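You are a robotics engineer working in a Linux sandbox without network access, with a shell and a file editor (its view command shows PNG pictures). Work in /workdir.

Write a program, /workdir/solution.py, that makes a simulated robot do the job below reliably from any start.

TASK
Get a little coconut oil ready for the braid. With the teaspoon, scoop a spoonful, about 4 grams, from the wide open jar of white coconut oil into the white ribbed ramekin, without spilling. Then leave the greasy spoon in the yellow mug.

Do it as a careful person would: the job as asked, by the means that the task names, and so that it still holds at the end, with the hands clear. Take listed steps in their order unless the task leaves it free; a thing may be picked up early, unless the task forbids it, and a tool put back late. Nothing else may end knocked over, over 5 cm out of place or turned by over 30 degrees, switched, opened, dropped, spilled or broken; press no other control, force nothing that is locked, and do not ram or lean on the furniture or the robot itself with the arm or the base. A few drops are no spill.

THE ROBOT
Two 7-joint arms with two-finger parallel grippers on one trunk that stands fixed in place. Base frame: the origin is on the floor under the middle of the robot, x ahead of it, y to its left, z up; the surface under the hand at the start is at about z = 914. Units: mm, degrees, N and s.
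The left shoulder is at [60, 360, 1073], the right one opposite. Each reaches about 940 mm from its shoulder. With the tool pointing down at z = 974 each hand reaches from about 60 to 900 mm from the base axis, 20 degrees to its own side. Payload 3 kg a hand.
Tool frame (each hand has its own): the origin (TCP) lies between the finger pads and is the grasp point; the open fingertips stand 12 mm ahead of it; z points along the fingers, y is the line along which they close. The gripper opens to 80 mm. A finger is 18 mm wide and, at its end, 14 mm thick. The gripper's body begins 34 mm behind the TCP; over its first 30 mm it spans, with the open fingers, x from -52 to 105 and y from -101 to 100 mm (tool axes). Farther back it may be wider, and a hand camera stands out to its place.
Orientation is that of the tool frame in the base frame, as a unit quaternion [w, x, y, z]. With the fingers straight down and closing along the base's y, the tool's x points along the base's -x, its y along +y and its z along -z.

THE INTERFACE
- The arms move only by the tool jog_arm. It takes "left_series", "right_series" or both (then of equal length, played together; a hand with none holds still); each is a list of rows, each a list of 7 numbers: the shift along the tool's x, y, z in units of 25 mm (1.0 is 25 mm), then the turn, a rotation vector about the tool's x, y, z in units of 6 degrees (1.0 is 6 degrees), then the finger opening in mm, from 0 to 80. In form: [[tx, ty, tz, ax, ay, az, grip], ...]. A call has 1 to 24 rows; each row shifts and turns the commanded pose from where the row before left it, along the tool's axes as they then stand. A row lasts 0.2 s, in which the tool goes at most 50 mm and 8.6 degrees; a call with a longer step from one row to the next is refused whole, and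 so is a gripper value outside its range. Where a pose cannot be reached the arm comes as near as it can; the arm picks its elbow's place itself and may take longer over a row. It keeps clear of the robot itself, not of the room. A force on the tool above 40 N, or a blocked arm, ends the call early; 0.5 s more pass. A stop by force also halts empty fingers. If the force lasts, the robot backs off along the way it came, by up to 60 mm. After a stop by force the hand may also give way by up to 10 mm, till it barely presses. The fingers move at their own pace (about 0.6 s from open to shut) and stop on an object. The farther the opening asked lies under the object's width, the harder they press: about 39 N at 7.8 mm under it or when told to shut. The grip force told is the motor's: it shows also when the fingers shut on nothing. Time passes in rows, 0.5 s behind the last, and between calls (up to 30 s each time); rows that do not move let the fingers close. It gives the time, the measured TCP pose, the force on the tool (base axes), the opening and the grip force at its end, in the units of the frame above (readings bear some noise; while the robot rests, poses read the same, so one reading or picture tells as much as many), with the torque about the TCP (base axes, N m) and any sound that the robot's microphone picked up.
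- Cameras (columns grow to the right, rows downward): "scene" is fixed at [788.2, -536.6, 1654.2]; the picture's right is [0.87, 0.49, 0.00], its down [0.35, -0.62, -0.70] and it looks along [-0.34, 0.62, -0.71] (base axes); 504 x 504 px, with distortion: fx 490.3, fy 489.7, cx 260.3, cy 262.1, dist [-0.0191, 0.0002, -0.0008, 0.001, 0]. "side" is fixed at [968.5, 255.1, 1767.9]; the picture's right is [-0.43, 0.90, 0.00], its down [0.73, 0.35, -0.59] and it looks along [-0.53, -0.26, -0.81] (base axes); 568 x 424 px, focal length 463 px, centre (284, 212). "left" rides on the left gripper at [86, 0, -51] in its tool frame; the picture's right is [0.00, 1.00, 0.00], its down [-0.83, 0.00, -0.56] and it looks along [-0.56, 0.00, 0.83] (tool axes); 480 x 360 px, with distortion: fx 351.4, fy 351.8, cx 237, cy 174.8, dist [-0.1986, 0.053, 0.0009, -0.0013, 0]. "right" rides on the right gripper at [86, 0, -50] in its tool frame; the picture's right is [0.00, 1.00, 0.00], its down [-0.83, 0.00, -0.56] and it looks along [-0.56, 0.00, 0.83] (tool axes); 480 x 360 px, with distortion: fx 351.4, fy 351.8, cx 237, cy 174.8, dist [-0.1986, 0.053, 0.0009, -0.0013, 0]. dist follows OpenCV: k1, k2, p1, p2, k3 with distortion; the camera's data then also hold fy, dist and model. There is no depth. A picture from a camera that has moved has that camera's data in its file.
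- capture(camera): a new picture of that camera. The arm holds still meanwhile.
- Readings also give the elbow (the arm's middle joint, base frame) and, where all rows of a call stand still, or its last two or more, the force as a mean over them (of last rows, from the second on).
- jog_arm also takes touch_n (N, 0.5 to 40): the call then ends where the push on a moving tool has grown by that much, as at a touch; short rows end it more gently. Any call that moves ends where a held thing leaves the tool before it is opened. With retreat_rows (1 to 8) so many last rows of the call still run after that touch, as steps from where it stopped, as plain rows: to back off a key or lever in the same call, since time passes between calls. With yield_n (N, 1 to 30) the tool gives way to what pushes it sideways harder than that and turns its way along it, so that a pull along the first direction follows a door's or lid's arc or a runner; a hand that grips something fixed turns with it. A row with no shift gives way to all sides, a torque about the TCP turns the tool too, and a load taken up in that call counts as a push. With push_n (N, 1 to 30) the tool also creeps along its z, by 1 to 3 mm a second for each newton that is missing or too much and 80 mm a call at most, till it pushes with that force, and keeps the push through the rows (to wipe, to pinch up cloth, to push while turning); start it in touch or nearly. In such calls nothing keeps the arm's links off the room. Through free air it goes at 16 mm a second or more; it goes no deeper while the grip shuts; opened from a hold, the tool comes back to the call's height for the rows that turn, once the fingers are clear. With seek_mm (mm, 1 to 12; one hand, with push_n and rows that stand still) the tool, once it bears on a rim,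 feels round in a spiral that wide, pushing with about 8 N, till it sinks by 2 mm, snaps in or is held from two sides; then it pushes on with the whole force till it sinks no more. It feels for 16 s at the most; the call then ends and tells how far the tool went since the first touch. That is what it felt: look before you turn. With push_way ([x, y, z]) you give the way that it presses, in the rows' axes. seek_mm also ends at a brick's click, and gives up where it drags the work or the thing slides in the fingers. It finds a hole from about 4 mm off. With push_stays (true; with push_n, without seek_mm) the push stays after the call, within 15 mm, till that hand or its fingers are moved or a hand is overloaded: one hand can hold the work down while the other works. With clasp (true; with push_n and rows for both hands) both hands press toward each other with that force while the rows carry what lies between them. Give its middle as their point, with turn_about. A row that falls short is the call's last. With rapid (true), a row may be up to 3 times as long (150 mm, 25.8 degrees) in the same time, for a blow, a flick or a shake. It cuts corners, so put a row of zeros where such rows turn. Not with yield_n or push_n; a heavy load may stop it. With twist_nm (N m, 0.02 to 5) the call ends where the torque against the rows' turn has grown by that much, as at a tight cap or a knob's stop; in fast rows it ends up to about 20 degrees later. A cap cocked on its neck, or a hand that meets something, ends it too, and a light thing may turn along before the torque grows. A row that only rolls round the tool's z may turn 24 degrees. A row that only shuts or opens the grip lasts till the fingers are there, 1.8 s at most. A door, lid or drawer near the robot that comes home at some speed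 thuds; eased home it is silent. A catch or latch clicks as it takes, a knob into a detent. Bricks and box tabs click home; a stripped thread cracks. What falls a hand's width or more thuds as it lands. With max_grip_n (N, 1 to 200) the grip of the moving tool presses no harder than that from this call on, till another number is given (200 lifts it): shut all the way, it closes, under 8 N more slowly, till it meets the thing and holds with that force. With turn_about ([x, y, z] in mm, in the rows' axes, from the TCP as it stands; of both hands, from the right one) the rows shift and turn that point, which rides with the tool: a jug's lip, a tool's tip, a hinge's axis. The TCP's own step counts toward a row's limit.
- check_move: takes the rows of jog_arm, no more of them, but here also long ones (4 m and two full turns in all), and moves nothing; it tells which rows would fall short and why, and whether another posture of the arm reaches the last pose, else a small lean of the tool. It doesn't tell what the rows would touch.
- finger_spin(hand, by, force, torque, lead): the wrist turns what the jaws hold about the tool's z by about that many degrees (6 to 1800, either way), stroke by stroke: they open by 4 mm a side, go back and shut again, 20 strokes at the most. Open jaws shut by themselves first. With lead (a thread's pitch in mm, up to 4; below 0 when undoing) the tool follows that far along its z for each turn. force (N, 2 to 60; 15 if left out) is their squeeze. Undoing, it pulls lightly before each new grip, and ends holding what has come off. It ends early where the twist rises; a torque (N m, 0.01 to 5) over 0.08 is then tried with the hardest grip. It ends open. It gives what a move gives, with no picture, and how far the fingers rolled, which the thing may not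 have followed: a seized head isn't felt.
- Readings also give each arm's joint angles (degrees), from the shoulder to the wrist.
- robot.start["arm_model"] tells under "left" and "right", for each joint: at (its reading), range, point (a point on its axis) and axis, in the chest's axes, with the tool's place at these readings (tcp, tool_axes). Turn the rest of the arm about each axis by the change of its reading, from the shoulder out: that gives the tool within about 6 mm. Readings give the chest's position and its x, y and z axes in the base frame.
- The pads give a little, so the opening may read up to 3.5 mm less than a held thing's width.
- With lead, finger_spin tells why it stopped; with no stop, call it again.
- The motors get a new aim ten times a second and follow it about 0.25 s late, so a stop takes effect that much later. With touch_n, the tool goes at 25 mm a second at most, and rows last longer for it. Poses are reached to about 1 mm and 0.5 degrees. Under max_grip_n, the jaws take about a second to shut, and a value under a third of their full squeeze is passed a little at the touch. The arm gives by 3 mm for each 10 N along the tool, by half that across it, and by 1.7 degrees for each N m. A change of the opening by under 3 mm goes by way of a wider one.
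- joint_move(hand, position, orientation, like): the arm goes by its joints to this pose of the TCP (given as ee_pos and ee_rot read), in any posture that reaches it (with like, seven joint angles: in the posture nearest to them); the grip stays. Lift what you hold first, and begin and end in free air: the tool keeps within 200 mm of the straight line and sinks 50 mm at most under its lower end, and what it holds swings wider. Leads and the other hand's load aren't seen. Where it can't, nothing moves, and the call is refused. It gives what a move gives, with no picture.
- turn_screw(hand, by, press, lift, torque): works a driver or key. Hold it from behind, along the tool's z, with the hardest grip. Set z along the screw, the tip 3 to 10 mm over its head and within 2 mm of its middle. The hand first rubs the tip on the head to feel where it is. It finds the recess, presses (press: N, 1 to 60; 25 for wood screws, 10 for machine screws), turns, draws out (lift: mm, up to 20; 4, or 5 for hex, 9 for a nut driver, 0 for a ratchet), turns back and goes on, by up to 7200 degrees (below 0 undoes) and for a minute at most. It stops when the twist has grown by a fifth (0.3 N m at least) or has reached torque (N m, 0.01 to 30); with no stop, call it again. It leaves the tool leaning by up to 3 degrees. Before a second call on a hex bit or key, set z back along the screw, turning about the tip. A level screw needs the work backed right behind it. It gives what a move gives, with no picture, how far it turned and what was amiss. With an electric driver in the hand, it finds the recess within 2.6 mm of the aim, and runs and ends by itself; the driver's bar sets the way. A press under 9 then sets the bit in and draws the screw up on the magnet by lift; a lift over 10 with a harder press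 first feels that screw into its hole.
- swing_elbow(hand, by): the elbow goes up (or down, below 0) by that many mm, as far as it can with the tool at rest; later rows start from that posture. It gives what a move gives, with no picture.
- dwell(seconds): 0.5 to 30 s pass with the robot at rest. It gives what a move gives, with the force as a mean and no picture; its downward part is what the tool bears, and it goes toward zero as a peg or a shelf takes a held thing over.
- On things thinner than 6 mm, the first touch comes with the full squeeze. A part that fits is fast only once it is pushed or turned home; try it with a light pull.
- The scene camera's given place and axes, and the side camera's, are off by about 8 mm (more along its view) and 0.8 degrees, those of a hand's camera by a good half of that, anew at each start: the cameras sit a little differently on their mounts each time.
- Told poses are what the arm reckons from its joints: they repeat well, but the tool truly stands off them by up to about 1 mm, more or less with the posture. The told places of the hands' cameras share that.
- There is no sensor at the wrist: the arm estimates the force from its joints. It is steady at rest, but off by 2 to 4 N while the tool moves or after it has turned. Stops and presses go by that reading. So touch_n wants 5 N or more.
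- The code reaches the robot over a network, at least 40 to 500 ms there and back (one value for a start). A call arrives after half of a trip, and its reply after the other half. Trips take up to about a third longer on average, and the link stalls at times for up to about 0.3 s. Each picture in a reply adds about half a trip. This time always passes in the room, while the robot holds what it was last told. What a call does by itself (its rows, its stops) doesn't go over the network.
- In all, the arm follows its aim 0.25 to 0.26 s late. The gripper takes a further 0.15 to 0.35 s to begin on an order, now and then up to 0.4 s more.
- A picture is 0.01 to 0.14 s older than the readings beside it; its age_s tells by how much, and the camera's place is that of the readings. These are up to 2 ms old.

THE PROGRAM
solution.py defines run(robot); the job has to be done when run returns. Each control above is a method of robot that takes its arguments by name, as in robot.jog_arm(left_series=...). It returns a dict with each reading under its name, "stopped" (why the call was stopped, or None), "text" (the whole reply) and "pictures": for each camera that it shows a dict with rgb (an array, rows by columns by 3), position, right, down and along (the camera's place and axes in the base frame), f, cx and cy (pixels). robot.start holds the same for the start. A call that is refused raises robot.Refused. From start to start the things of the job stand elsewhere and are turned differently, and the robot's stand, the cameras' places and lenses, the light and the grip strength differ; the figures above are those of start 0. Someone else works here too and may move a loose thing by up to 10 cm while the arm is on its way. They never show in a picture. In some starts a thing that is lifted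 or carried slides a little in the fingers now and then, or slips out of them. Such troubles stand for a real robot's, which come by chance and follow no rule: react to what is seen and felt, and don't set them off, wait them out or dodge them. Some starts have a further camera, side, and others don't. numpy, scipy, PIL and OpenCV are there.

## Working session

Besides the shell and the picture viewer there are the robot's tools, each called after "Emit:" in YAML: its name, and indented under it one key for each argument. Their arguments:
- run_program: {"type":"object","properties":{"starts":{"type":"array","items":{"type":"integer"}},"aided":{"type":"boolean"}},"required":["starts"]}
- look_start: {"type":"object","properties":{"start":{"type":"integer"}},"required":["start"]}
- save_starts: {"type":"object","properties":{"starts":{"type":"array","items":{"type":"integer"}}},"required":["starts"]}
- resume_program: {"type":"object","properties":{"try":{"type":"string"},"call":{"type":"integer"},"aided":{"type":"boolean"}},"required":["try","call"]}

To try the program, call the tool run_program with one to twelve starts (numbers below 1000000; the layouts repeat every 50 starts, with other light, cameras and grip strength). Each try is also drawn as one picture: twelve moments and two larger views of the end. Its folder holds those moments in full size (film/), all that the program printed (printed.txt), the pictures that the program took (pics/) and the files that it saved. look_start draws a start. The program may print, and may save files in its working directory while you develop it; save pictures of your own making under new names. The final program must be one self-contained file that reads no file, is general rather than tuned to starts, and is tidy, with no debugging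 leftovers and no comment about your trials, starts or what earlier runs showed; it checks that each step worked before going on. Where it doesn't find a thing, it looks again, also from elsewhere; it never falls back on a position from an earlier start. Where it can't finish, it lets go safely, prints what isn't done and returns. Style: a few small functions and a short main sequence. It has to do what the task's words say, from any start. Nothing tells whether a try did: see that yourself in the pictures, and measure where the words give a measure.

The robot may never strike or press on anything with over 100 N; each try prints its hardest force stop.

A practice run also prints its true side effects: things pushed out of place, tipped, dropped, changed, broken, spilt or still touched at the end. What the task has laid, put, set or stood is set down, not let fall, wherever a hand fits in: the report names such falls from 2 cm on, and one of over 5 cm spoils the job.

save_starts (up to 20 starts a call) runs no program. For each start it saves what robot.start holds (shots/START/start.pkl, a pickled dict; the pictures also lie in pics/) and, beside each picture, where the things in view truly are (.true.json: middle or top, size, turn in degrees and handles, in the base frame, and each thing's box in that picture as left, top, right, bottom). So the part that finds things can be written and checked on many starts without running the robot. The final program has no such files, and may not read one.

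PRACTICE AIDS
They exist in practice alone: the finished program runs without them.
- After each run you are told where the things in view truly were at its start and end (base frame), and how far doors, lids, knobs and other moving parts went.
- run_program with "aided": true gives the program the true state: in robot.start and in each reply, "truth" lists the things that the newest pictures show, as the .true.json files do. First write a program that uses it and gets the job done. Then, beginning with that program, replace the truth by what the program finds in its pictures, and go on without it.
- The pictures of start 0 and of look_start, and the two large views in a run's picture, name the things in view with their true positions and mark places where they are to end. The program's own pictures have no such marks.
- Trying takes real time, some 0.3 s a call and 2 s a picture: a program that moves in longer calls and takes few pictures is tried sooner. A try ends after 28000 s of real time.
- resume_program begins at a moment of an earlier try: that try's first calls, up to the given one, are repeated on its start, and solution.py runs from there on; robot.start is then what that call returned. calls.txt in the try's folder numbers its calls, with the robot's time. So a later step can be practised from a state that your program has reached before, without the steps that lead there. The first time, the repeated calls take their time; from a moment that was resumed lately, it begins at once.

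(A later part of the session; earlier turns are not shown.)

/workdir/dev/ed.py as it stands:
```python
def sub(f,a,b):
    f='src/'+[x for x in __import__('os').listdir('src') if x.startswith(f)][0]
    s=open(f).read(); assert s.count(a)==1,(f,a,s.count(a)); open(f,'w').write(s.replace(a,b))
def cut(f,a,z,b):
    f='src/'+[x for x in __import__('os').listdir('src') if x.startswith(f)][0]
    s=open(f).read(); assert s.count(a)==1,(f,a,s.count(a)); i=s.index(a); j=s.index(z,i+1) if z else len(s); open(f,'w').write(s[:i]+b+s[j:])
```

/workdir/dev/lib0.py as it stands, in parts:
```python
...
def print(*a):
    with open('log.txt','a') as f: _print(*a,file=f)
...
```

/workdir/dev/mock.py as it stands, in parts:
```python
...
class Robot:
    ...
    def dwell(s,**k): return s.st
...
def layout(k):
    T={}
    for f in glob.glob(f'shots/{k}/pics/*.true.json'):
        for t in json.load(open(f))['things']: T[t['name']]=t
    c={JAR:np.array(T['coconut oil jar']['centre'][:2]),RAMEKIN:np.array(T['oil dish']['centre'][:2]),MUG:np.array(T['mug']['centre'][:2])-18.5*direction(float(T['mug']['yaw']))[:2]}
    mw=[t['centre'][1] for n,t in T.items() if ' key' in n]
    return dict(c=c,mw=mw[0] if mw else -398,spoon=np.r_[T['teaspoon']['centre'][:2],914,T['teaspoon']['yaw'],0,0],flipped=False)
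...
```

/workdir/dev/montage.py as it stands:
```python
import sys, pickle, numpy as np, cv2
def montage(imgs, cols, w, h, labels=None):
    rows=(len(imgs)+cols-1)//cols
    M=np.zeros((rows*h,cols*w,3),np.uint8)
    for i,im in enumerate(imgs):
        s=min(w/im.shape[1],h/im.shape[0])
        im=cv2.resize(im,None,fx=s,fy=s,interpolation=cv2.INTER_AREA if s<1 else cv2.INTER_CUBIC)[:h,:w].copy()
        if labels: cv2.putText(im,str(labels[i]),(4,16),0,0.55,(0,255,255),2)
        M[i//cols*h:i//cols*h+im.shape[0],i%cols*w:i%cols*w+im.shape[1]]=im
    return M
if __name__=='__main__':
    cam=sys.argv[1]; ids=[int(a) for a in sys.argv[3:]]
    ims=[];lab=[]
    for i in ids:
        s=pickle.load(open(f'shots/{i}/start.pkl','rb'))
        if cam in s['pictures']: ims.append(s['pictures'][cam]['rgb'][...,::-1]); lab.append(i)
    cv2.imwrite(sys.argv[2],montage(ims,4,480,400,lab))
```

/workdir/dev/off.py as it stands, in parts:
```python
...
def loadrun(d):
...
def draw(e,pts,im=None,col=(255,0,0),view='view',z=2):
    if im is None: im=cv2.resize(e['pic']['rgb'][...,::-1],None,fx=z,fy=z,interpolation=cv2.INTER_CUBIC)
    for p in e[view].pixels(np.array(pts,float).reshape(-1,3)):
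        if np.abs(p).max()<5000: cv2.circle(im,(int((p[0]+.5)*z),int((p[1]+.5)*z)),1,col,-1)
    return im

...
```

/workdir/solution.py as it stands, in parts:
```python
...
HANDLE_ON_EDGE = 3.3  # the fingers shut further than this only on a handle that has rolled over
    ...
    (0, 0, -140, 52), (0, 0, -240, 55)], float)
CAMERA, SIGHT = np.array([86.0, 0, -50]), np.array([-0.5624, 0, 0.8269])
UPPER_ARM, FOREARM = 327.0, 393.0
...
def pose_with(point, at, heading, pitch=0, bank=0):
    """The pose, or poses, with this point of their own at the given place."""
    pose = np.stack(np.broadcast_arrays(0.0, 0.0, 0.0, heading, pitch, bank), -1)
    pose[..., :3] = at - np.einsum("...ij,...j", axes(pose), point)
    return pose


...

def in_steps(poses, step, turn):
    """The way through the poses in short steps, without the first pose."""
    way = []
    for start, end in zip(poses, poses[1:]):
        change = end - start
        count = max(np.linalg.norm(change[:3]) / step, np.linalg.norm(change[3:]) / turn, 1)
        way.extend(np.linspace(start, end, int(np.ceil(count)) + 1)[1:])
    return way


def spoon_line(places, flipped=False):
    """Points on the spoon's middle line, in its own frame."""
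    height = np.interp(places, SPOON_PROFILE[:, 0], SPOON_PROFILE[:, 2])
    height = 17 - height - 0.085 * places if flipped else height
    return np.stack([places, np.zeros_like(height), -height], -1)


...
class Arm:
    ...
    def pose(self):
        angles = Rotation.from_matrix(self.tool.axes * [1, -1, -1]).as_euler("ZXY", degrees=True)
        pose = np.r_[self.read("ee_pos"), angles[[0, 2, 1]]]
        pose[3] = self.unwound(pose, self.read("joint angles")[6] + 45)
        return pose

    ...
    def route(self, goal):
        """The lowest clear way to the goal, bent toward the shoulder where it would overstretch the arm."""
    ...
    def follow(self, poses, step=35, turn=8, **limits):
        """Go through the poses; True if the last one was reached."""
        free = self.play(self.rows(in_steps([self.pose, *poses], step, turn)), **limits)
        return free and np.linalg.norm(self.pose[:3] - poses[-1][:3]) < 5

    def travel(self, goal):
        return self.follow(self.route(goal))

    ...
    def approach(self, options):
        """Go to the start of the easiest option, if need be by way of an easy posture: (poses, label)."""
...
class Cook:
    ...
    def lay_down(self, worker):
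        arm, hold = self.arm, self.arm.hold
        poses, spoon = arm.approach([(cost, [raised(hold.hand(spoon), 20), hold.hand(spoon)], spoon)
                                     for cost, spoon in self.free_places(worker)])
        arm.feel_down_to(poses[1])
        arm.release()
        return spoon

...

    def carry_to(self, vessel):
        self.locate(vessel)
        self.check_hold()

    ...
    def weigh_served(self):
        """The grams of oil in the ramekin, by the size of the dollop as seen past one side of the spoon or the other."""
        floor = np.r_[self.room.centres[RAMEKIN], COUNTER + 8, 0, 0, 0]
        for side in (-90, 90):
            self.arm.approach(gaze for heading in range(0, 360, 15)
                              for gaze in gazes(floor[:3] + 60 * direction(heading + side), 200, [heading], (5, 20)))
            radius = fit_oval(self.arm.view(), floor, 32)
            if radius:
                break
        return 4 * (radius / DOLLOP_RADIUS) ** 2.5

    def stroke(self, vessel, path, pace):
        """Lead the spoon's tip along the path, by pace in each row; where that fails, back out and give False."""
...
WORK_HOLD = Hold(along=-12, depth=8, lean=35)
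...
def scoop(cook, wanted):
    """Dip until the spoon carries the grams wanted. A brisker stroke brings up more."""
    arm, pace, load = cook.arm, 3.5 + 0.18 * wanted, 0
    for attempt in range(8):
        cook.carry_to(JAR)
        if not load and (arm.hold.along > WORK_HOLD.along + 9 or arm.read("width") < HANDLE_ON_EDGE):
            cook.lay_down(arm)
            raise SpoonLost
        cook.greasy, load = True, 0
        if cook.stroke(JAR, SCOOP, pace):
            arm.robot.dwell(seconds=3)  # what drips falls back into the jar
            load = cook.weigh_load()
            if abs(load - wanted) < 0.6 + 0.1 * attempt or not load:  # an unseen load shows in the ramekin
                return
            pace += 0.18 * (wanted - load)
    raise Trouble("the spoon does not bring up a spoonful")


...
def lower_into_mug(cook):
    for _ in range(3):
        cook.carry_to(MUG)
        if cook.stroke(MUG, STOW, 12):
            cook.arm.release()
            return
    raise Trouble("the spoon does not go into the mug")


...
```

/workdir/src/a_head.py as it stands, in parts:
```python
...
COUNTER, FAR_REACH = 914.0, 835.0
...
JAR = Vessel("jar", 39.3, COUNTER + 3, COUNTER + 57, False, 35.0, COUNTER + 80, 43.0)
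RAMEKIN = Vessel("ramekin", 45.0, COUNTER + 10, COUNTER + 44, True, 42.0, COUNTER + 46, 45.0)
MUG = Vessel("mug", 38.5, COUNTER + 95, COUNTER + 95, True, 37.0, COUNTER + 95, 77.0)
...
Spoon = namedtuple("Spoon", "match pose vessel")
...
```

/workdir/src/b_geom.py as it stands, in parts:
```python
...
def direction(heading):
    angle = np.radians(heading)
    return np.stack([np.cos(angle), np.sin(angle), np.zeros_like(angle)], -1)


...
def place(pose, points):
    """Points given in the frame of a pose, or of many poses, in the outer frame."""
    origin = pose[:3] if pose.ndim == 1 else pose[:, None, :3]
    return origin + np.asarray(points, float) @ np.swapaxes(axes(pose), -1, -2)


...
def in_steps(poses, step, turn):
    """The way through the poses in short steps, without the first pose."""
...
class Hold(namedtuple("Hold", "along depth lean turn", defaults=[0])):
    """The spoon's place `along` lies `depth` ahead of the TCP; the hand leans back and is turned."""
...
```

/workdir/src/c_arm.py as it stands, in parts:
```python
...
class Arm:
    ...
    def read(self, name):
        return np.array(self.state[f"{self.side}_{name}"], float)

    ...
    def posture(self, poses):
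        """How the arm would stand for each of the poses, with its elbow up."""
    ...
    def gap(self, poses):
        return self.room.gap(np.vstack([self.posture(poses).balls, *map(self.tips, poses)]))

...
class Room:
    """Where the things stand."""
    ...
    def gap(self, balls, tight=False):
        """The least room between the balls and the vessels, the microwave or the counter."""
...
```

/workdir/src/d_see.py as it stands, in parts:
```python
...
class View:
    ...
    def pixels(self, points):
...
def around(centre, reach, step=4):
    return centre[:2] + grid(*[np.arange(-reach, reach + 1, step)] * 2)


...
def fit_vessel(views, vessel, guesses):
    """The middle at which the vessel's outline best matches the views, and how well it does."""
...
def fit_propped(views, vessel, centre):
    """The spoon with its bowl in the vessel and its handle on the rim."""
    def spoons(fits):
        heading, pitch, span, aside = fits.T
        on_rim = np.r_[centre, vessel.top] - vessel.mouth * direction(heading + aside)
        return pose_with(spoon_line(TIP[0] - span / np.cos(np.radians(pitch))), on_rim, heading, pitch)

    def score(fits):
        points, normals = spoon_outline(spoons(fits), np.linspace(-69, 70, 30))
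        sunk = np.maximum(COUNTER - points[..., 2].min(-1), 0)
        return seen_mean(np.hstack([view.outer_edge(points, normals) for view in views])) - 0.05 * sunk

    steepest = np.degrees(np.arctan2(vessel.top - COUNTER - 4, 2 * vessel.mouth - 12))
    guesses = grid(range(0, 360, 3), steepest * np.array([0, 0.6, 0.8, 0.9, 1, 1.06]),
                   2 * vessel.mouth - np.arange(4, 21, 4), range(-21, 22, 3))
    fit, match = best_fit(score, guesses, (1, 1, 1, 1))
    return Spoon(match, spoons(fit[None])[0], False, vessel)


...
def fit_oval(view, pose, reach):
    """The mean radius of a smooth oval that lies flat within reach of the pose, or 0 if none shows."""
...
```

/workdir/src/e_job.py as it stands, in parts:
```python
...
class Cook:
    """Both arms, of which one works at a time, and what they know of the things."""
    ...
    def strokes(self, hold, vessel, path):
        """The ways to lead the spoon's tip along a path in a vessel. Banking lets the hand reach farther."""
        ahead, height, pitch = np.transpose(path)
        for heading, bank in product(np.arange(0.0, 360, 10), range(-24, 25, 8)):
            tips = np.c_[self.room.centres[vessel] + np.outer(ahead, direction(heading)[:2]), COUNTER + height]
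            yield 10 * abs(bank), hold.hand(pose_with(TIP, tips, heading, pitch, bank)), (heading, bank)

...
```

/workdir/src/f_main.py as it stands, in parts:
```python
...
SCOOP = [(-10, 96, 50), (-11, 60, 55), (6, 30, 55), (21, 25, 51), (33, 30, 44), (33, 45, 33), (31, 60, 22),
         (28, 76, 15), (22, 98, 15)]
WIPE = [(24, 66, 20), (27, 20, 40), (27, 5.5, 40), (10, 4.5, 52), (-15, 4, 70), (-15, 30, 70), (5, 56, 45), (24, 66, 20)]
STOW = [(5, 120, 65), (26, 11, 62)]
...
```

```bash
cd /workdir && cat dev/ed.py dev/dbg1.py dev/peek.py dev/lg.sh dev/dn.py dev/dm.py; ls dev runs | head -150
```

```text
def sub(f,a,b):
    f='src/'+[x for x in __import__('os').listdir('src') if x.startswith(f)][0]
    s=open(f).read(); assert s.count(a)==1,(f,a,s.count(a)); open(f,'w').write(s.replace(a,b))
def cut(f,a,z,b):
    f='src/'+[x for x in __import__('os').listdir('src') if x.startswith(f)][0]
    s=open(f).read(); assert s.count(a)==1,(f,a,s.count(a)); i=s.index(a); j=s.index(z,i+1) if z else len(s); open(f,'w').write(s[:i]+b+s[j:])

import json, pickle, traceback, time as _time
_print=print
def _fmt(v):
    if isinstance(v,np.ndarray): return np.round(v,1).tolist()
    if isinstance(v,(float,np.floating)): return round(float(v),2)
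    if isinstance(v,Vessel): return v.name
    if isinstance(v,Arm): return v.side
    if isinstance(v,tuple): return tuple(_fmt(x) for x in v)
    if isinstance(v,list): return f'[{len(v)}]'
    if isinstance(v,(str,int,bool,np.bool_,type(None))): return v
    return type(v).__name__
def log(*a):
    with open('log.txt','a') as f: _print(*[v if isinstance(v,list) else _fmt(v) for v in a],file=f)
DATA=[]; SPY=[None]; TAG=['start']
class Spy:
    def __init__(s,robot):
        s._r=robot; s.start=robot.start; s.Refused=robot.Refused; s.truth={}; s.n=0; s.t=0; s._note(robot.start); SPY[0]=s
    def _note(s,r):
        for t in r.get('truth',[]):
            o=s.truth.get(t['name'])
            if o and t['name']!='teaspoon' and 'centre' in t and np.abs(np.subtract(o['centre'],t['centre'])).max()>2: log('MOVED',t['name'],o['centre'],t['centre'])
            s.truth[t['name']]=t
    def __getattr__(s,name):
        def call(**kw):
            r=getattr(s._r,name)(**kw); s._note(r); s.n+=1
            side='left' if 'left_series' in kw else 'right'
            if name=='jog_arm':
                s.t=r['time_s']
                q=r[side+'_ee_rot']; e=Rotation.from_quat([*q[1:],q[0]]).as_euler('ZYX',degrees=True)
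                log('   ',s.n,side[0],r['time_s'],len(kw[side+'_series']),[round(v) for v in r[side+'_ee_pos']],[round(v) for v in e[:2]],'w',r[side+'_width'],'F',[round(v) for v in r[side+'_wrist_force']],'q',[round(v) for v in r[side+'_joint angles']])
                if r['stopped']: log('STOP',s.n,r['stopped'][:110])
                for k in r:
                    if 'sound' in k or 'heard' in k: log('SOUND',k,str(r[k]))
            elif name=='check_move':
                if 'fall short' in r['text']: log('  check',s.n,r['text'][:160])
            return r
        return call
    def centre(s,v):
        t=s.truth.get({'jar':'coconut oil jar','ramekin':'oil dish','mug':'mug'}[v.name])
        if not t: return np.zeros(2)
        c=np.array(t['centre'][:2])
        return c-18.5*direction(float(t['yaw']))[:2] if v.name=='mug' else c
    def spoon(s):
        t=s.truth.get('teaspoon'); return t and f"true {t['centre']} yaw {t['yaw']} tilt {t.get('tilt')}"
def _wrap(name,after):
    f=globals()[name]
    def g(*a,**k):
        r=f(*a,**k); after(r,*a,**k); return r
    globals()[name]=g
_wrap('fit_vessel',lambda r,views,v,g: log(' vessel',v,r[0],'match',r[1],'err',r[0]-SPY[0].centre(v)))
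_wrap('fit_spoon',lambda r,*a,**k: log(' spoon',r,'mid',place(r.pose,[0,0,-7]),SPY[0].spoon()))
_wrap('fit_propped',lambda r,*a,**k: log(' propped',r,'mid',place(r.pose,[0,0,-7]),SPY[0].spoon()))
LAST=[None]
_wrap('best_fit',lambda r,*a: LAST.__setitem__(0,r))
_wrap('fit_oval',lambda r,*a: log(' lump',r,LAST[0]))
_wrap('refit_spoon',lambda r,*a,**k: log(' refit',r.match,r.pose,SPY[0].spoon()))
_wrap('aligned_mount',lambda r,m,*a: log(' align',np.round(Rotation.from_matrix(r.axes@m.axes.T).as_rotvec(degrees=True),2).tolist(),r.origin))
_wrap('fit_hold',lambda r,view,hand,hold: log(' hold',r[0][:3],'match',r[1],'mid',place(r[0].spoon(hand),[0,0,-7]),r[0].spoon(hand)[3:],SPY[0].spoon()))
def _trace(owner,name):
    f=getattr(owner,name) if owner else globals()[name]
    def g(*a,**k):
        log('>',name,*[_fmt(v) for v in a[1:]],'call',SPY[0].n); TAG.append(name+''.join('_'+v.name for v in a if isinstance(v,Vessel)))
        try: return f(*a,**k)
        finally: TAG.pop()
    setattr(owner,name,g) if owner else globals().update({name:g})
for _n in 'survey locate find_spoon grasp lay_down check_hold press_level turn_over drag_clear serve_oil stow_spoon scoop wipe weigh let_go weigh_served sees_spoon_in'.split():
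    if hasattr(Cook,_n): _trace(Cook,_n)
    elif _n in globals(): _trace(None,_n)
_view=Arm.view
def _rec(a,pic,tag): DATA.append(dict(tag=tag,n=SPY[0].n,side=a.side,pic=pic,pos=a.read('ee_pos'),rot=a.read('ee_rot'),width=a.read('width'),truth=dict(SPY[0].truth),hold=a.hold and tuple(a.hold),mount=tuple(a.mount),centres={v.name:c for v,c in a.room.centres.items()}))
def _v(a,*p,**k):
    v=_view(a,*p,**k); _rec(a,v.lens,TAG[-1]); return v
Arm.view=_v
_init=Arm.__init__
def _i(a,*p): _init(a,*p); _rec(a,a.state['pictures'][a.side],'start')
Arm.__init__=_i
_choose=Arm.choose
def _c(a,o):
    r=_choose(a,o)
    if r[0] is None or r[1] is not None: log(' chose',a,r[1],'effort',r[0] is not None and a.effort(r[0]))
    return r
Arm.choose=_c
_run=run
def run(robot):
    try: _run(Spy(robot))
    except Exception: log(traceback.format_exc()); raise
    finally: log('END',SPY[0].t,SPY[0].spoon()); pickle.dump(DATA,open('data.pkl','wb'))
_stow=stow_spoon
def stow_spoon(cook):
    _stow(cook)
    cook.locate(RAMEKIN); c=cook.room.centres
    cook.arm.look_at([*(c[JAR]+c[RAMEKIN]+c[MUG])/3,COUNTER],380)
#!/bin/bash
grep -v "^    " $1/log.txt | sed 's/np.float64(\([-0-9.]*\))/\1/g; s/\.0\([],) ]\)/\1/g; s/, /,/g' | cut -c1-${W:-170}
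import sys,cv2,pickle
sys.path.insert(0,'dev')
from montage import montage
cols=int(sys.argv[1]); sc=float(sys.argv[2]); ims=[];lab=[]
for a in sys.argv[3:]:
    d,r=a.split(':'); R=[[int(x) for x in p.split('-')] for p in r.split(',')]; d='runs/'+d.replace('_','_start')
    for e in pickle.load(open(d+'/data.pkl','rb')):
        if any(p[0]<=e['n']<=p[-1] for p in R): ims.append(e['pic']['rgb'][...,::-1]); lab.append(a.split(':')[0]+f" {e['n']} "+e['tag'])
cv2.imwrite('tmp/m.png',montage(ims,cols,int(480*sc),int(360*sc),lab))
import sys,cv2,pickle,glob
sys.path.insert(0,'dev')
from montage import montage
cols=int(sys.argv[1]); sc=float(sys.argv[2]); tags=sys.argv[3].split(','); ims=[];lab=[]
for d in sys.argv[4:]:
    for e in pickle.load(open(d+'/data.pkl','rb')):
        if e['tag'] in tags or tags==['all']: ims.append(e['pic']['rgb'][...,::-1]); lab.append(d.split('/')[1].replace('start','')+' '+e['tag'])
cv2.imwrite('tmp/m.png',montage(ims,cols,int(480*sc),int(360*sc),lab))
dev:
cam.py
crop.py
dbg0.py
dbg1.py
dm.py
dn.py
dry.py
dz.py
e1.py
e10.py
e11.py
e12.py
e2.py
e3.py
e4.py
e5.py
e6.py
e7.py
e8.py
e9.py
ed.py
flip.py
last.sh
layouts.py
lg.sh
lib0.py
mklump.py
mock.py
montage.py
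mp.py
off.py
peek.py
resume.py
t1.py
t10.py
t11.py
t12.py
t13.py
t14.py
t15.py
t16.py
t17.py
t18.py
t19.py
t2.py
t20.py
t21.py
t22.py
t23.py
t24.py
t25.py
t26.py
t27.py
t28.py
t3.py
t4.py
t5.py
t6.py
t7.py
t8.py
t9.py
x1.py
x2.py
x3.py

runs:
002_start0
003_start0
004_start0
005_start0
006_start0
006_start10
006_start17
006_start5
007_start2
008_start2
009_start2
010_start52
011_start52
012_start52
013_start52
014_start52
015_start52
016_start52
017_start2
018_start3
019_start12
019_start3
019_start5
019_start6
020_start0
020_start1
020_start10
020_start3
020_start4
020_start7
021_start0
021_start10
021_start12
021_start3
021_start7
021_start8
022_start12
022_start5
022_start7
022_start8
023_start2
023_start4
023_start9
024_start59
025_start11
025_start12
025_start13
026_start11
027_start11
028_start11
029_start11
029_start13
029_start14
029_start15
```

```bash
cd /workdir && cat dev/mock.py dev/off.py; dev/lg.sh runs/029_start15 | head -120
```

```text
"""kinematic mock with perfect perception, for the logic and the planner"""
import sys,pickle,glob,json,traceback
exec(''.join(open(f).read() for f in sorted(glob.glob('src/*.py'))))
np.set_printoptions(precision=0,suppress=True,linewidth=200)
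S0=pickle.load(open('shots/0/start.pkl','rb'))
class Refused(Exception): pass
class FakeView:
    def __init__(s,*a): pass
    def set_mount(s,m): pass
View=FakeView
camera_mount=lambda *a:None; aligned_mount=lambda *a:None
fit_vessel=lambda views,v,g:(W['c'][v],0.8); microwave_front=lambda v:W['mw']
def fit_spoon(*a,**k): return Spoon(0.8,W['spoon'].copy(),None)
fit_propped=lambda views,v,c:Spoon(0.6,W['spoon'].copy(),v)
fit_oval=lambda v,p,reach:13. if reach>25 else 10.7*(np.linalg.norm(p[:2]-W['c'][JAR])<40)
def refit_spoon(v,s):
    p=W['spoon'].copy(); p[3]=s.pose[3]+wrap(p[3]-s.pose[3]); return s._replace(pose=p,match=0.8)
fit_hold=lambda v,h,hold:(hold,0.7)
class Robot:
    Refused=Refused
    def __init__(s): s.start=dict(S0); s.st=dict(S0); s.n=0; s.rows=0
    def capture(s,camera): return {'pictures':{camera:None}}
    def dwell(s,**k): return s.st
    def go(s,kw,move):
        side='left' if 'left_series' in kw else 'right'; rows=kw[side+'_series']; arm=W['cook'].arms[side=='right']
        if not 1<=len(rows)<=24: raise Refused('rows')
        p=np.array(s.st[side+'_ee_pos']); R=Rotation.from_quat(np.roll(s.st[side+'_ee_rot'],-1)); short=False; q7=s.st[side+'_joint angles'][6]
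        for r in np.array(rows):
            if move and (np.linalg.norm(r[:3])>2 or np.linalg.norm(r[3:6])*6>8.6): raise Refused('long')
            p=p+R.apply(r[:3]*25); R=R*Rotation.from_rotvec(r[3:6]*6,degrees=True)
            pose=np.r_[p,Rotation.from_matrix(R.as_matrix()*[1,-1,-1]).as_euler('ZXY',degrees=True)[[0,2,1]]]; po=arm.posture(pose); po=Posture(po.balls,*[x[0] for x in po[1:]])
            if po.span>724: short=True
            if move:
                W['gap']=min(W['gap'],W['room'].gap(po.balls)); W['span']=max(W['span'],po.span); W['bend']=min(W['bend'],po.bend)
                q7+=wrap(po.twist-45-q7); W['twist']=max(W['twist'],abs(q7+45))
        if not move: return {side+' hand would fall short':1} if short else {}
        s.rows+=len(rows)+4; g=rows[-1][6]
        s.st=dict(s.st,**{side+'_ee_pos':p,side+'_ee_rot':np.roll(R.as_quat(),1),side+'_width':max(g,6) if arm.hold else g,side+'_joint angles':[0]*6+[q7],'stopped':None})
        if arm.hold: W['spoon']=arm.hold.spoon(pose)
        if kw.get('max_grip_n',200)<10:
            W['flipped']=False; W['spoon']=pose_with(spoon_line(-45),np.r_[pose[:2],917],pose[3]+180,0.); W['spoon'][2]=914
        return s.st
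    def jog_arm(s,**kw): return s.go(kw,True)
    def check_move(s,**kw): return s.go(kw,False)
_i=Cook.__init__
def i(c,r): W['cook']=c; _i(c,r)
Cook.__init__=i
for n in ('grasp','lay_down','turn_over','drag_clear'):
    if hasattr(Cook,n):
        def w(c,*a,f=getattr(Cook,n),n=n): W['log']+=n[0]+c.arm.side[0].upper()+' '; return f(c,*a)
        setattr(Cook,n,w)
def layout(k):
    T={}
    for f in glob.glob(f'shots/{k}/pics/*.true.json'):
        for t in json.load(open(f))['things']: T[t['name']]=t
    c={JAR:np.array(T['coconut oil jar']['centre'][:2]),RAMEKIN:np.array(T['oil dish']['centre'][:2]),MUG:np.array(T['mug']['centre'][:2])-18.5*direction(float(T['mug']['yaw']))[:2]}
    mw=[t['centre'][1] for n,t in T.items() if ' key' in n]
    return dict(c=c,mw=mw[0] if mw else -398,spoon=np.r_[T['teaspoon']['centre'][:2],914,T['teaspoon']['yaw'],0,0],flipped=False)
def trial(L,name):
    global W
    W=dict(L,gap=99,span=0,twist=0,bend=180,log=''); W['room']=Room(); W['room'].centres=dict(L['c']); W['room'].microwave=L['mw']; r=Robot()
    try: run(r)
    except Exception: traceback.print_exc()
    print(name,W['log'],W['cook'].arm.side,f"gap {W['gap']:.0f} span {W['span']:.0f} twist {W['twist']:.0f} bend {W['bend']:.0f} t {r.rows*0.2:.0f}",flush=True)
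if __name__=='__main__':
    for k in sys.argv[2:]: trial(dict(layout(int(k)),flipped=sys.argv[1]=='f'),k)
import sys,pickle,glob,time,os
sys.path.insert(0,'dev')
from montage import montage
exec(''.join(open(f).read() for f in sorted(glob.glob('src/*.py'))))
np.set_printoptions(precision=1,suppress=True,linewidth=200)
NAMES={'jar':'coconut oil jar','ramekin':'oil dish','mug':'mug'}
def rot(e): return Rotation.from_quat(np.roll(e['rot'],-1))
def centre(e,v):
    t=e['truth'][NAMES[v.name]]; c=np.array(t['centre'][:2])
    return c-18.5*direction(float(t['yaw']))[:2] if v.name=='mug' else c
def loadrun(d):
    D=pickle.load(open(d+'/data.pkl','rb')); M={}
    for e in D:
        R=rot(e); tool=Frame(e['pos'],R.as_matrix())
        if 'mount' in e: M[e['side']]=Frame(*e['mount'])
        elif e['tag']=='start': M[e['side']]=camera_mount(e['pic'],tool,e['width'])
        e['mount']=M[e['side']]
        e['hand']=np.r_[e['pos'],Rotation.from_matrix(R.as_matrix()*[1,-1,-1]).as_euler('ZXY',degrees=True)[[0,2,1]]]
        if e.get('hold'): e['hold']=Hold(*e['hold'][:4]) if len(e['hold'])>3 else Hold(-12,8,*e['hold'][1:])
        balls=finger_balls(e['hand'],e['width'])
        e['bare']=View(e['pic'],tool,e['mount'],balls)
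        if e.get('hold'): balls=np.vstack([balls,spoon_balls(e['hold'].spoon(e['hand']))])
        e['view']=View(e['pic'],tool,e['mount'],balls)
    return D
def draw(e,pts,im=None,col=(255,0,0),view='view',z=2):
    if im is None: im=cv2.resize(e['pic']['rgb'][...,::-1],None,fx=z,fy=z,interpolation=cv2.INTER_CUBIC)
    for p in e[view].pixels(np.array(pts,float).reshape(-1,3)):
        if np.abs(p).max()<5000: cv2.circle(im,(int((p[0]+.5)*z),int((p[1]+.5)*z)),1,col,-1)
    return im

def outline(sp,fl=False):
    p=np.linspace(-68.5,70.5,40); return np.vstack([place(sp,spoon_line(p)+np.outer(g*spoon_half_width(p),[0,1,0])) for g in (-1,1)])
> survey call 0
 align [-0.18,0.02,-0.07] [86.3,1.9,-46.4]
 align [-0.35,0.82,0.35] [82.4,2.6,-50.9]
 vessel jar [634.3,-58.8] match 0.79 err [-5.7,1.2]
 vessel ramekin [653,-213.7] match 0.91 err [-7,1.3]
 vessel mug [508.8,-173] match 0.54 err [-5.6,2.5]
 spoon (0.57,[469.5,80,914,100,0,0],False,None) mid [469.5,80,921] true [471,77,921] yaw 100 tilt 0
> serve_oil call 20
> grasp right [24] call 20
 chose right (-12,7.86,35,0,False) effort 69.64
 refit 0.92 [471.3,78.5,914,99.8,0,0] true [471,77,921] yaw 100 tilt 0
 refit 0.9 [470.9,77.8,914,99.6,0,0] true [471,77,921] yaw 100 tilt 0
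> scoop 4 call 28
> locate jar call 28
 vessel jar [639,-57.8] match 0.74 err [-1,2.2]
> check_hold call 31
 hold (-12.98,7.86,34.19) match 0.78 mid [643.9,-76.8,1057.5] [120,5,0.1] true [645,-78,1057] yaw 120 tilt 6
 chose right (150,0) effort 0.0
> check_hold call 37
 hold (-13.12,7.86,35.31) match 0.51 mid [679.5,-80.5,1028] [150.1,16.2,-0] true [681,-81,1028] yaw 150 tilt 16
 lump 9.65 ([2.2,0.4,10.4,9],0.69)
> locate jar call 38
 vessel jar [638.5,-58.3] match 0.72 err [-1.5,1.7]
> check_hold call 41
 hold (-13.05,7.86,33.99) match 0.69 mid [652.9,-71.5,1057.3] [134.8,4.7,0.3] true [654,-73,1057] yaw 135 tilt 6
 chose right (150,0) effort 0.0
> check_hold call 47
 hold (-13.08,7.86,35.18) match 0.52 mid [678.4,-81.1,1027.6] [150.2,16,-0.4] true [680,-82,1028] yaw 150 tilt 16
 lump 10.02 ([2.5,0.5,10.9,9.2],0.67)
> wipe call 48
> locate ramekin call 48
 vessel ramekin [658.2,-214] match 1.04 err [-1.8,1]
> check_hold call 51
 hold (-13.38,7.86,33.86) match 0.64 mid [669.9,-224.1,1024.8] [149.9,4.9,0.2] true [672,-225,1024] yaw 150 tilt 6
 chose right (320,0) effort 16.06
> check_hold call 56
 hold (-12.44,7.86,27.86) match 0.74 mid [626,-186.9,1002] [320.4,13.9,-0.2] true [625,-185,1002] yaw -40 tilt 15
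 lump 0 ([1.8,3.1,11.8,10.2],0.31)
> weigh_served call 57
 lump 13.41 ([0.4,3.4,13.3,13.5],0.4)
> stow_spoon call 60
> locate mug call 60
 vessel mug [515.3,-178.2] match 0.89 err [0.9,-2.7]
> check_hold call 63
 hold (-12.44,7.86,27.42) match 0.78 mid [494.6,-158.8,1073.8] [314.7,-1.5,0.1] true [493,-157,1075] yaw -45 tilt 2
 chose right (310,0) effort 73.48
> sees_spoon_in mug call 69
> locate mug call 69
 vessel mug [514.8,-178.5] match 0.84 err [0.4,-3]
 propped (0.63,[503.8,-165.3,973.4,309.6,55.4,0],False,'mug') mid [507.5,-169.7,977.4] true [506,-167,980] yaw -50 tilt 59
> locate ramekin call 72
 vessel ramekin [660.2,-216] match 0.91 err [0.2,-1]
END 150.8 true [506,-167,980] yaw -50 tilt 59
```

```bash
cd /workdir && python - <<'E'
exec(open('dev/ed.py').read())
sub('d','Spoon(match, spoons(fit[None])[0], False, vessel)','Spoon(match, spoons(fit[None])[0], vessel)')
E
grep -n "flip" src/*.py; python dev/mock.py n 0 1 11 12; python dev/dn.py 4 0.8 029_15:47-80; grep -n "^    " runs/029_start15/log.txt | sed -n 22,40p | cut -c1-150
```

```text
About 4.0 g of oil are in the ramekin.
The spoon is in the mug.
0 gL lL gR  right gap 9 span 690 twist 121 bend 41 t 103
About 4.0 g of oil are in the ramekin.
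The spoon is in the mug.
1 gL lL gR  right gap 9 span 670 twist 106 bend 57 t 97
About 4.0 g of oil are in the ramekin.
The spoon is in the mug.
11 gR  right gap 9 span 709 twist 143 bend 57 t 89
About 4.0 g of oil are in the ramekin.
The spoon is in the mug.
12 gL lL gR  right gap 9 span 719 twist 129 bend 60 t 101
53:    50 r 99.2 5 [685, -233, 1035] [150, -29] w 6.2 F [-1, -1, 0] q [-7, 35, 18, 74, 8, 95, 40]
58:    54 r 107.0 24 [615, -177, 1017] [-40, -14] w 6.2 F [-2, 0, 3] q [-16, 8, 38, 120, -23, 48, -104]
59:    55 r 112.0 21 [629, -190, 998] [-40, 30] w 6.2 F [-2, 1, 3] q [-28, 31, 45, 97, 4, 78, -125]
60:    56 r 116.8 20 [616, -178, 1015] [-40, -14] w 6.2 F [-3, 1, 3] q [-20, 9, 42, 120, -25, 49, -104]
65:    59 r 120.2 4 [592, -234, 1036] [-45, -29] w 6.2 F [-2, -1, 5] q [-22, -3, 40, 131, -36, 44, -91]
69:    62 r 124.1 5 [483, -147, 1083] [-45, -29] w 6.2 F [1, 1, 2] q [-11, -22, 43, 138, -17, 52, -94]
74:    66 r 128.9 9 [500, -159, 1116] [-50, 38] w 6.2 F [-2, 1, 4] q [-7, -3, 18, 117, 33, 87, -127]
75:    67 r 131.8 10 [510, -172, 1004] [-50, 35] w 6.2 F [-3, -1, 1] q [-6, 4, 18, 125, 31, 72, -133]
76:    68 r 133.0 1 [510, -172, 1004] [-50, 35] w 15.4 F [-4, -1, 1] q [-6, 4, 18, 125, 31, 72, -133]
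77:    69 r 135.0 6 [519, -183, 1075] [-50, 35] w 15.4 F [-1, 0, 2] q [-7, 0, 17, 118, 30, 82, -130]
80:    71 r 137.9 9 [490, -152, 1083] [-45, -29] w 80.0 F [-1, -2, 4] q [-8, -20, 40, 138, -20, 52, -93]
84:    74 r 143.0 5 [631, -188, 1033] [-45, -29] w 80.0 F [-1, -1, 5] q [-15, 8, 39, 119, -43, 51, -85]
86:    77 r 146.0 6 [592, -139, 1208] [-45, -29] w 80.0 F [-1, 0, 3] q [-12, -4, 41, 106, -27, 70, -98]
87:    79 r 150.8 18 [329, -399, 1298] [180, 0] w 80.0 F [0, 0, -1] q [-38, -50, 15, 126, 12, 103, -25]
```

View /workdir/tmp/m.png

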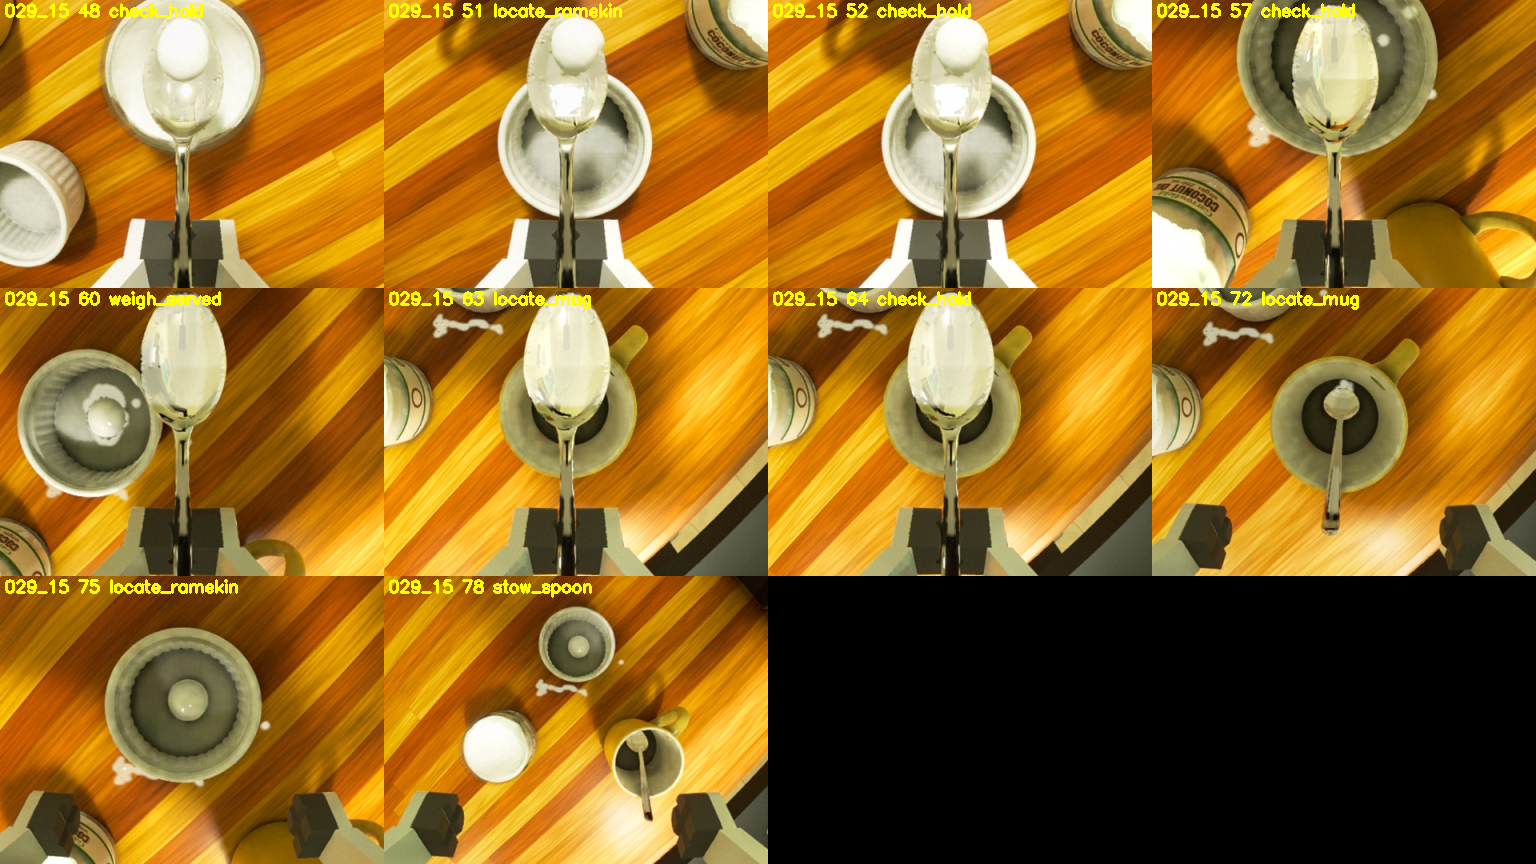

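```bash
cd /workdir && cat > dev/t29.py <<'E'
exec(open('dev/off.py').read())
_bf=best_fit; L=[None]
def best_fit(*a):
    L[0]=_bf(*a); return L[0]
ims=[];lab=[]
for d in sys.argv[1:]:
    seen=False
    for e in loadrun(d):
        if e['tag'] in('weigh_served','locate_ramekin'):
            c=e['centres']['ramekin']
            if e['tag']=='locate_ramekin': c,_=fit_vessel([e['view']],RAMEKIN,around(c,30,3))
            fl=np.r_[c,COUNTER+8,0,0,0]
            r=fit_oval(e['view'],fl,32); o,m=L[0]
            print(d,e['n'],e['tag'],round(r,2),o,round(m,2))
            a=direction(np.arange(0,360,15))*[o[2],o[3],1]+[o[0],o[1],0]
            im=draw(e,place(fl,a),z=3); p=(e['view'].pixels(fl[:3])*3).astype(int)
            im=cv2.copyMakeBorder(im,200,200,200,200,cv2.BORDER_CONSTANT)[p[1]:p[1]+400,p[0]:p[0]+400]
            ims.append(im); lab.append(f"{d[5:].replace('start','')} {e['n']} r{r:.1f} m{m:.2f}")
cv2.imwrite('tmp/m.png',montage(ims,6,250,250,lab))
E
python dev/t29.py runs/029_start13 runs/029_start14 runs/029_start15
```

```text
runs/029_start13 74 locate_ramekin 0.0 [ -6.2 -21.9   9.2  10.6] 0.23
runs/029_start13 83 weigh_served 13.77 [ 2.   2.9 14.2 13.4] 0.59
runs/029_start13 98 locate_ramekin 13.31 [ 1.1  2.3 13.4 13.2] 0.65
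runs/029_start14 56 locate_ramekin 0.0 [-20.8 -13.7   7.1   9. ] 0.18
runs/029_start14 65 weigh_served 12.32 [-1.3 -0.2 12.1 12.5] 0.55
runs/029_start14 80 locate_ramekin 12.77 [-2.1 -0.3 12.4 13.2] 0.62
runs/029_start15 51 locate_ramekin 0.0 [ 12.3 -17.7   7.9   8.5] 0.27
runs/029_start15 60 weigh_served 13.41 [ 0.4  3.4 13.3 13.5] 0.4
runs/029_start15 75 locate_ramekin 13.69 [ 0.2  4.3 13.7 13.6] 0.72
```

View /workdir/tmp/m.png

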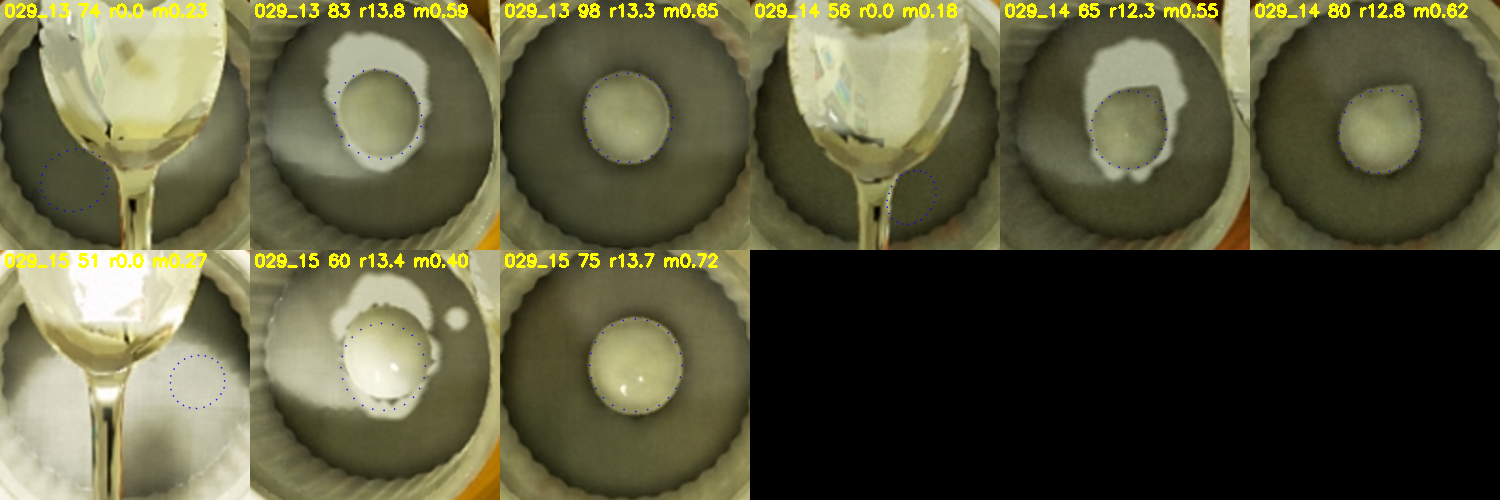

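```bash
cd /workdir && cat > dev/t30.py <<'E'
import sys; sys.argv=['x','n']
exec(open('dev/mock.py').read().split("if __name__")[0])
W=dict(layout(15)); r=Robot(); cook=Cook(r); cook.room.centres=dict(W['c']); cook.room.microwave=-398; arm=cook.arms[1]
for v,path in ((JAR,SCOOP),(RAMEKIN,WIPE),(MUG,STOW),(MUG,np.add(STOW,(0,8,0))),(MUG,np.add(STOW,(0,16,0)))):
    room=Room(); room.microwave=-900; room.centres={v:cook.room.centres[v]}; print(v.name)
    for lean in (22,28,35,45):
        out=[]
        for along in range(-22,24,5):
            h=Hold(along,8,lean); _,p,_=[o for o in cook.strokes(h,v,path) if o[2]==(180,0)][0]
            p=np.array(in_steps(p,3,3))
            out.append(f"{along}:{room.gap(arm.posture(p).balls):.0f}/{room.gap(arm.posture(p).balls,True):.0f}")
        print(' lean',lean,*out)
E
python dev/t30.py; grep -h " hold " runs/02[0-9]*/log.txt | sed 's/np.float64//g' | awk '{print $2,$4}' | tr -d '(),' | awk '{printf "%.0f/%.0f ",$1,$2}'
```

```text
jar
 lean 22 -22:24/25 -17:24/25 -12:24/25 -7:25/26 -2:26/28 3:28/29 8:27/27 13:23/23 18:19/19 23:15/15
 lean 28 -22:33/34 -17:32/33 -12:32/33 -7:32/33 -2:32/33 3:32/33 8:30/30 13:26/26 18:22/22 23:18/18
 lean 35 -22:45/45 -17:43/44 -12:41/42 -7:40/41 -2:39/39 3:36/36 8:32/32 13:29/29 18:25/25 23:21/21
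 lean 45 -22:52/52 -17:49/49 -12:46/46 -7:44/44 -2:41/41 3:38/38 8:34/34 13:31/31 18:27/27 23:23/23
ramekin
 lean 22 -22:13/12 -17:13/11 -12:13/11 -7:13/11 -2:15/13 3:16/14 8:18/16 13:21/19 18:21/20 23:17/17
 lean 28 -22:24/23 -17:22/21 -12:21/19 -7:20/19 -2:20/18 3:20/19 8:21/19 13:22/20 18:24/22 23:25/23
 lean 35 -22:36/35 -17:34/33 -12:32/31 -7:30/29 -2:29/27 3:28/26 8:27/25 13:27/25 18:26/24 23:26/24
 lean 45 -22:54/53 -17:51/50 -12:48/47 -7:45/44 -2:43/42 3:40/39 8:38/37 13:36/35 18:34/33 23:32/31
mug
 lean 22 -22:1/21 -17:3/17 -12:6/13 -7:8/9 -2:5/5 3:1/1 8:-3/-3 13:-7/-7 18:-12/-11 23:-16/-13
 lean 28 -22:2/25 -17:5/21 -12:7/17 -7:10/13 -2:9/9 3:5/5 8:1/1 13:-3/-3 18:-8/-8 23:-12/-12
 lean 35 -22:8/29 -17:8/25 -12:9/21 -7:11/17 -2:13/13 3:9/9 8:5/5 13:0/0 18:-4/-4 23:-8/-8
 lean 45 -22:22/33 -17:19/29 -12:18/25 -7:17/21 -2:16/17 3:13/13 8:9/9 13:5/5 18:0/0 23:-4/-4
mug
 lean 22 -22:2/29 -17:4/25 -12:7/21 -7:10/17 -2:12/13 3:9/9 8:5/5 13:1/1 18:-4/-3 23:-8/-7
 lean 28 -22:6/33 -17:7/29 -12:9/25 -7:11/21 -2:14/17 3:13/13 8:9/9 13:5/5 18:0/0 23:-4/-4
 lean 35 -22:14/37 -17:13/33 -12:13/29 -7:14/25 -2:15/21 3:17/17 8:13/13 13:8/8 18:4/4 23:-0/-0
 lean 45 -22:29/41 -17:27/37 -12:25/33 -7:23/29 -2:22/25 3:21/21 8:17/17 13:13/13 18:8/8 23:4/4
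mug
 lean 22 -22:4/37 -17:6/33 -12:8/29 -7:11/25 -2:14/21 3:16/17 8:13/13 13:9/9 18:4/5 23:-0/1
 lean 28 -22:10/41 -17:11/37 -12:11/33 -7:13/29 -2:15/25 3:17/21 8:17/17 13:13/13 18:8/8 23:4/4
 lean 35 -22:21/45 -17:19/41 -12:18/37 -7:18/33 -2:19/29 3:19/25 8:20/21 13:16/16 18:12/12 23:8/8
 lean 45 -22:37/49 -17:34/45 -12:32/41 -7:30/37 -2:28/33 3:27/29 8:25/25 13:21/21 18:16/16 23:12/12
-14/36 -14/35 -14/32 -14/35 -14/36 -13/32 -14/35 -12/35 -7/36 0/0 -13/36 -11/39 -9/38 -14/35 -14/34 -14/31 -14/35 -3/42 -3/40 -13/33 -13/34 -12/27 -13/38 -13/39 -13/40 -13/38 -13/37 -13/35 -13/36 -13/36 -13/35 -13/35 -13/33 -12/35 -12/35 -12/34 -12/33 -7/38 -7/41 -7/38 -6/36 -7/38 -7/41 -0/39 1/38 0/42 -0/42 4/41 7/39 10/44 -13/34 -13/36 -13/34 -13/34 -13/33 -13/34 -13/33 -13/34 -13/33 -13/34 -13/33 -12/28 -11/38 -12/37 -11/34 -7/36 -8/35 -8/29 -8/30 -15/34 -15/36 -14/34 -15/35 -15/32 -15/35 -15/32 -14/33 -14/34 -15/34 -14/34 -15/35 -13/34 -13/34 -13/34 -13/34 -13/34 -13/36 -13/35 -13/36 -12/34 -12/29 -12/29 -13/33 -13/36 -12/35 -9/31 -1/35 -13/34 -13/35 -13/34 -13/35 -13/34 -12/28 -12/27 
```

```bash
cd /workdir && python - <<'E'
exec(open('dev/ed.py').read())
sub('a','CAMERA, SIGHT =','OVER_BOWL = np.array([55.0, 0, 46])  # about where the bowl of the held spoon is, in the tool frame\nCAMERA, SIGHT =')
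sub('a','OVER_BOWL','BOWL')
cut('b','def in_steps','def spoon_line','''def in_steps(poses, step, turn):
    """The way through the poses in short steps, without the first pose. The hand turns about the spoon's bowl."""
    marks, way = [np.r_[place(pose, BOWL), pose[3:]] for pose in poses], []
    for start, end in zip(marks, marks[1:]):
        shift, swing = np.linalg.norm(np.split(end - start, 2), axis=1)
        way.extend(np.linspace(start, end, int(np.ceil(max(shift / step, swing / turn, 1))) + 1)[1:])
    return [pose_with(BOWL, mark[:3], *mark[3:]) for mark in way]


''')
sub('c','return self.follow(self.route(goal))','return self.follow(self.route(goal), step=11 if self.hold else 35)')
sub('e','''    def carry_to(self, vessel):''','''    def require_hold(self, slack):
        """Lay the spoon down, to be taken up anew, if it has slid by more than the slack, tilted or rolled."""
        arm = self.arm
        if arm.hold.along > WORK_HOLD.along + slack or arm.hold.lean < 18 or arm.read("width") < HANDLE_ON_EDGE:
            self.lay_down(arm)
            raise SpoonLost

    def carry_to(self, vessel):''')
sub('e','''        for side in (-90, 90):
            self.arm.approach(''','''        for side in (-90, 90, -90):
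            self.arm.robot.dwell(seconds=10)  # fresh oil takes a while to draw together
            self.arm.approach(''')
sub('f','''        if not load and (arm.hold.along > WORK_HOLD.along + 9 or arm.read("width") < HANDLE_ON_EDGE):
            cook.lay_down(arm)
            raise SpoonLost
''','''        if not load:
            cook.require_hold(slack=9)
''')
sub('f','3.5 + 0.18 * wanted','3.55 + 0.18 * wanted')
sub('f','''        if cook.stroke(MUG, STOW, 12):''','''        cook.require_hold(slack=25)
        short = max(cook.arm.hold.along, 0)  # keeps the hand off the rim if the spoon has slid far
        if cook.stroke(MUG, np.add(STOW, (0, short, 0)), 12):''')
E
python dev/mock.py n 0 1 11 12 15 16 17 18 19 | grep -v "^[AT]"; cat src/*.py dev/peek.py dev/dbg1.py > solution.py
```

```text
0 gL lL gR  right gap 9 span 690 twist 121 bend 41 t 117
1 gL lL gR  right gap 9 span 670 twist 106 bend 57 t 113
11 gR  right gap 9 span 709 twist 143 bend 57 t 105
12 gL lL gR  right gap 9 span 719 twist 129 bend 60 t 122
15 gR  right gap 9 span 670 twist 149 bend 41 t 82
16 gL lL gR  right gap 8 span 673 twist 106 bend 53 t 115
17 gR lR gR  right gap 9 span 718 twist 122 bend 57 t 123
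18 gR  right gap 9 span 691 twist 145 bend 30 t 103
19 gL lL gR  right gap 9 span 670 twist 119 bend 53 t 116
```

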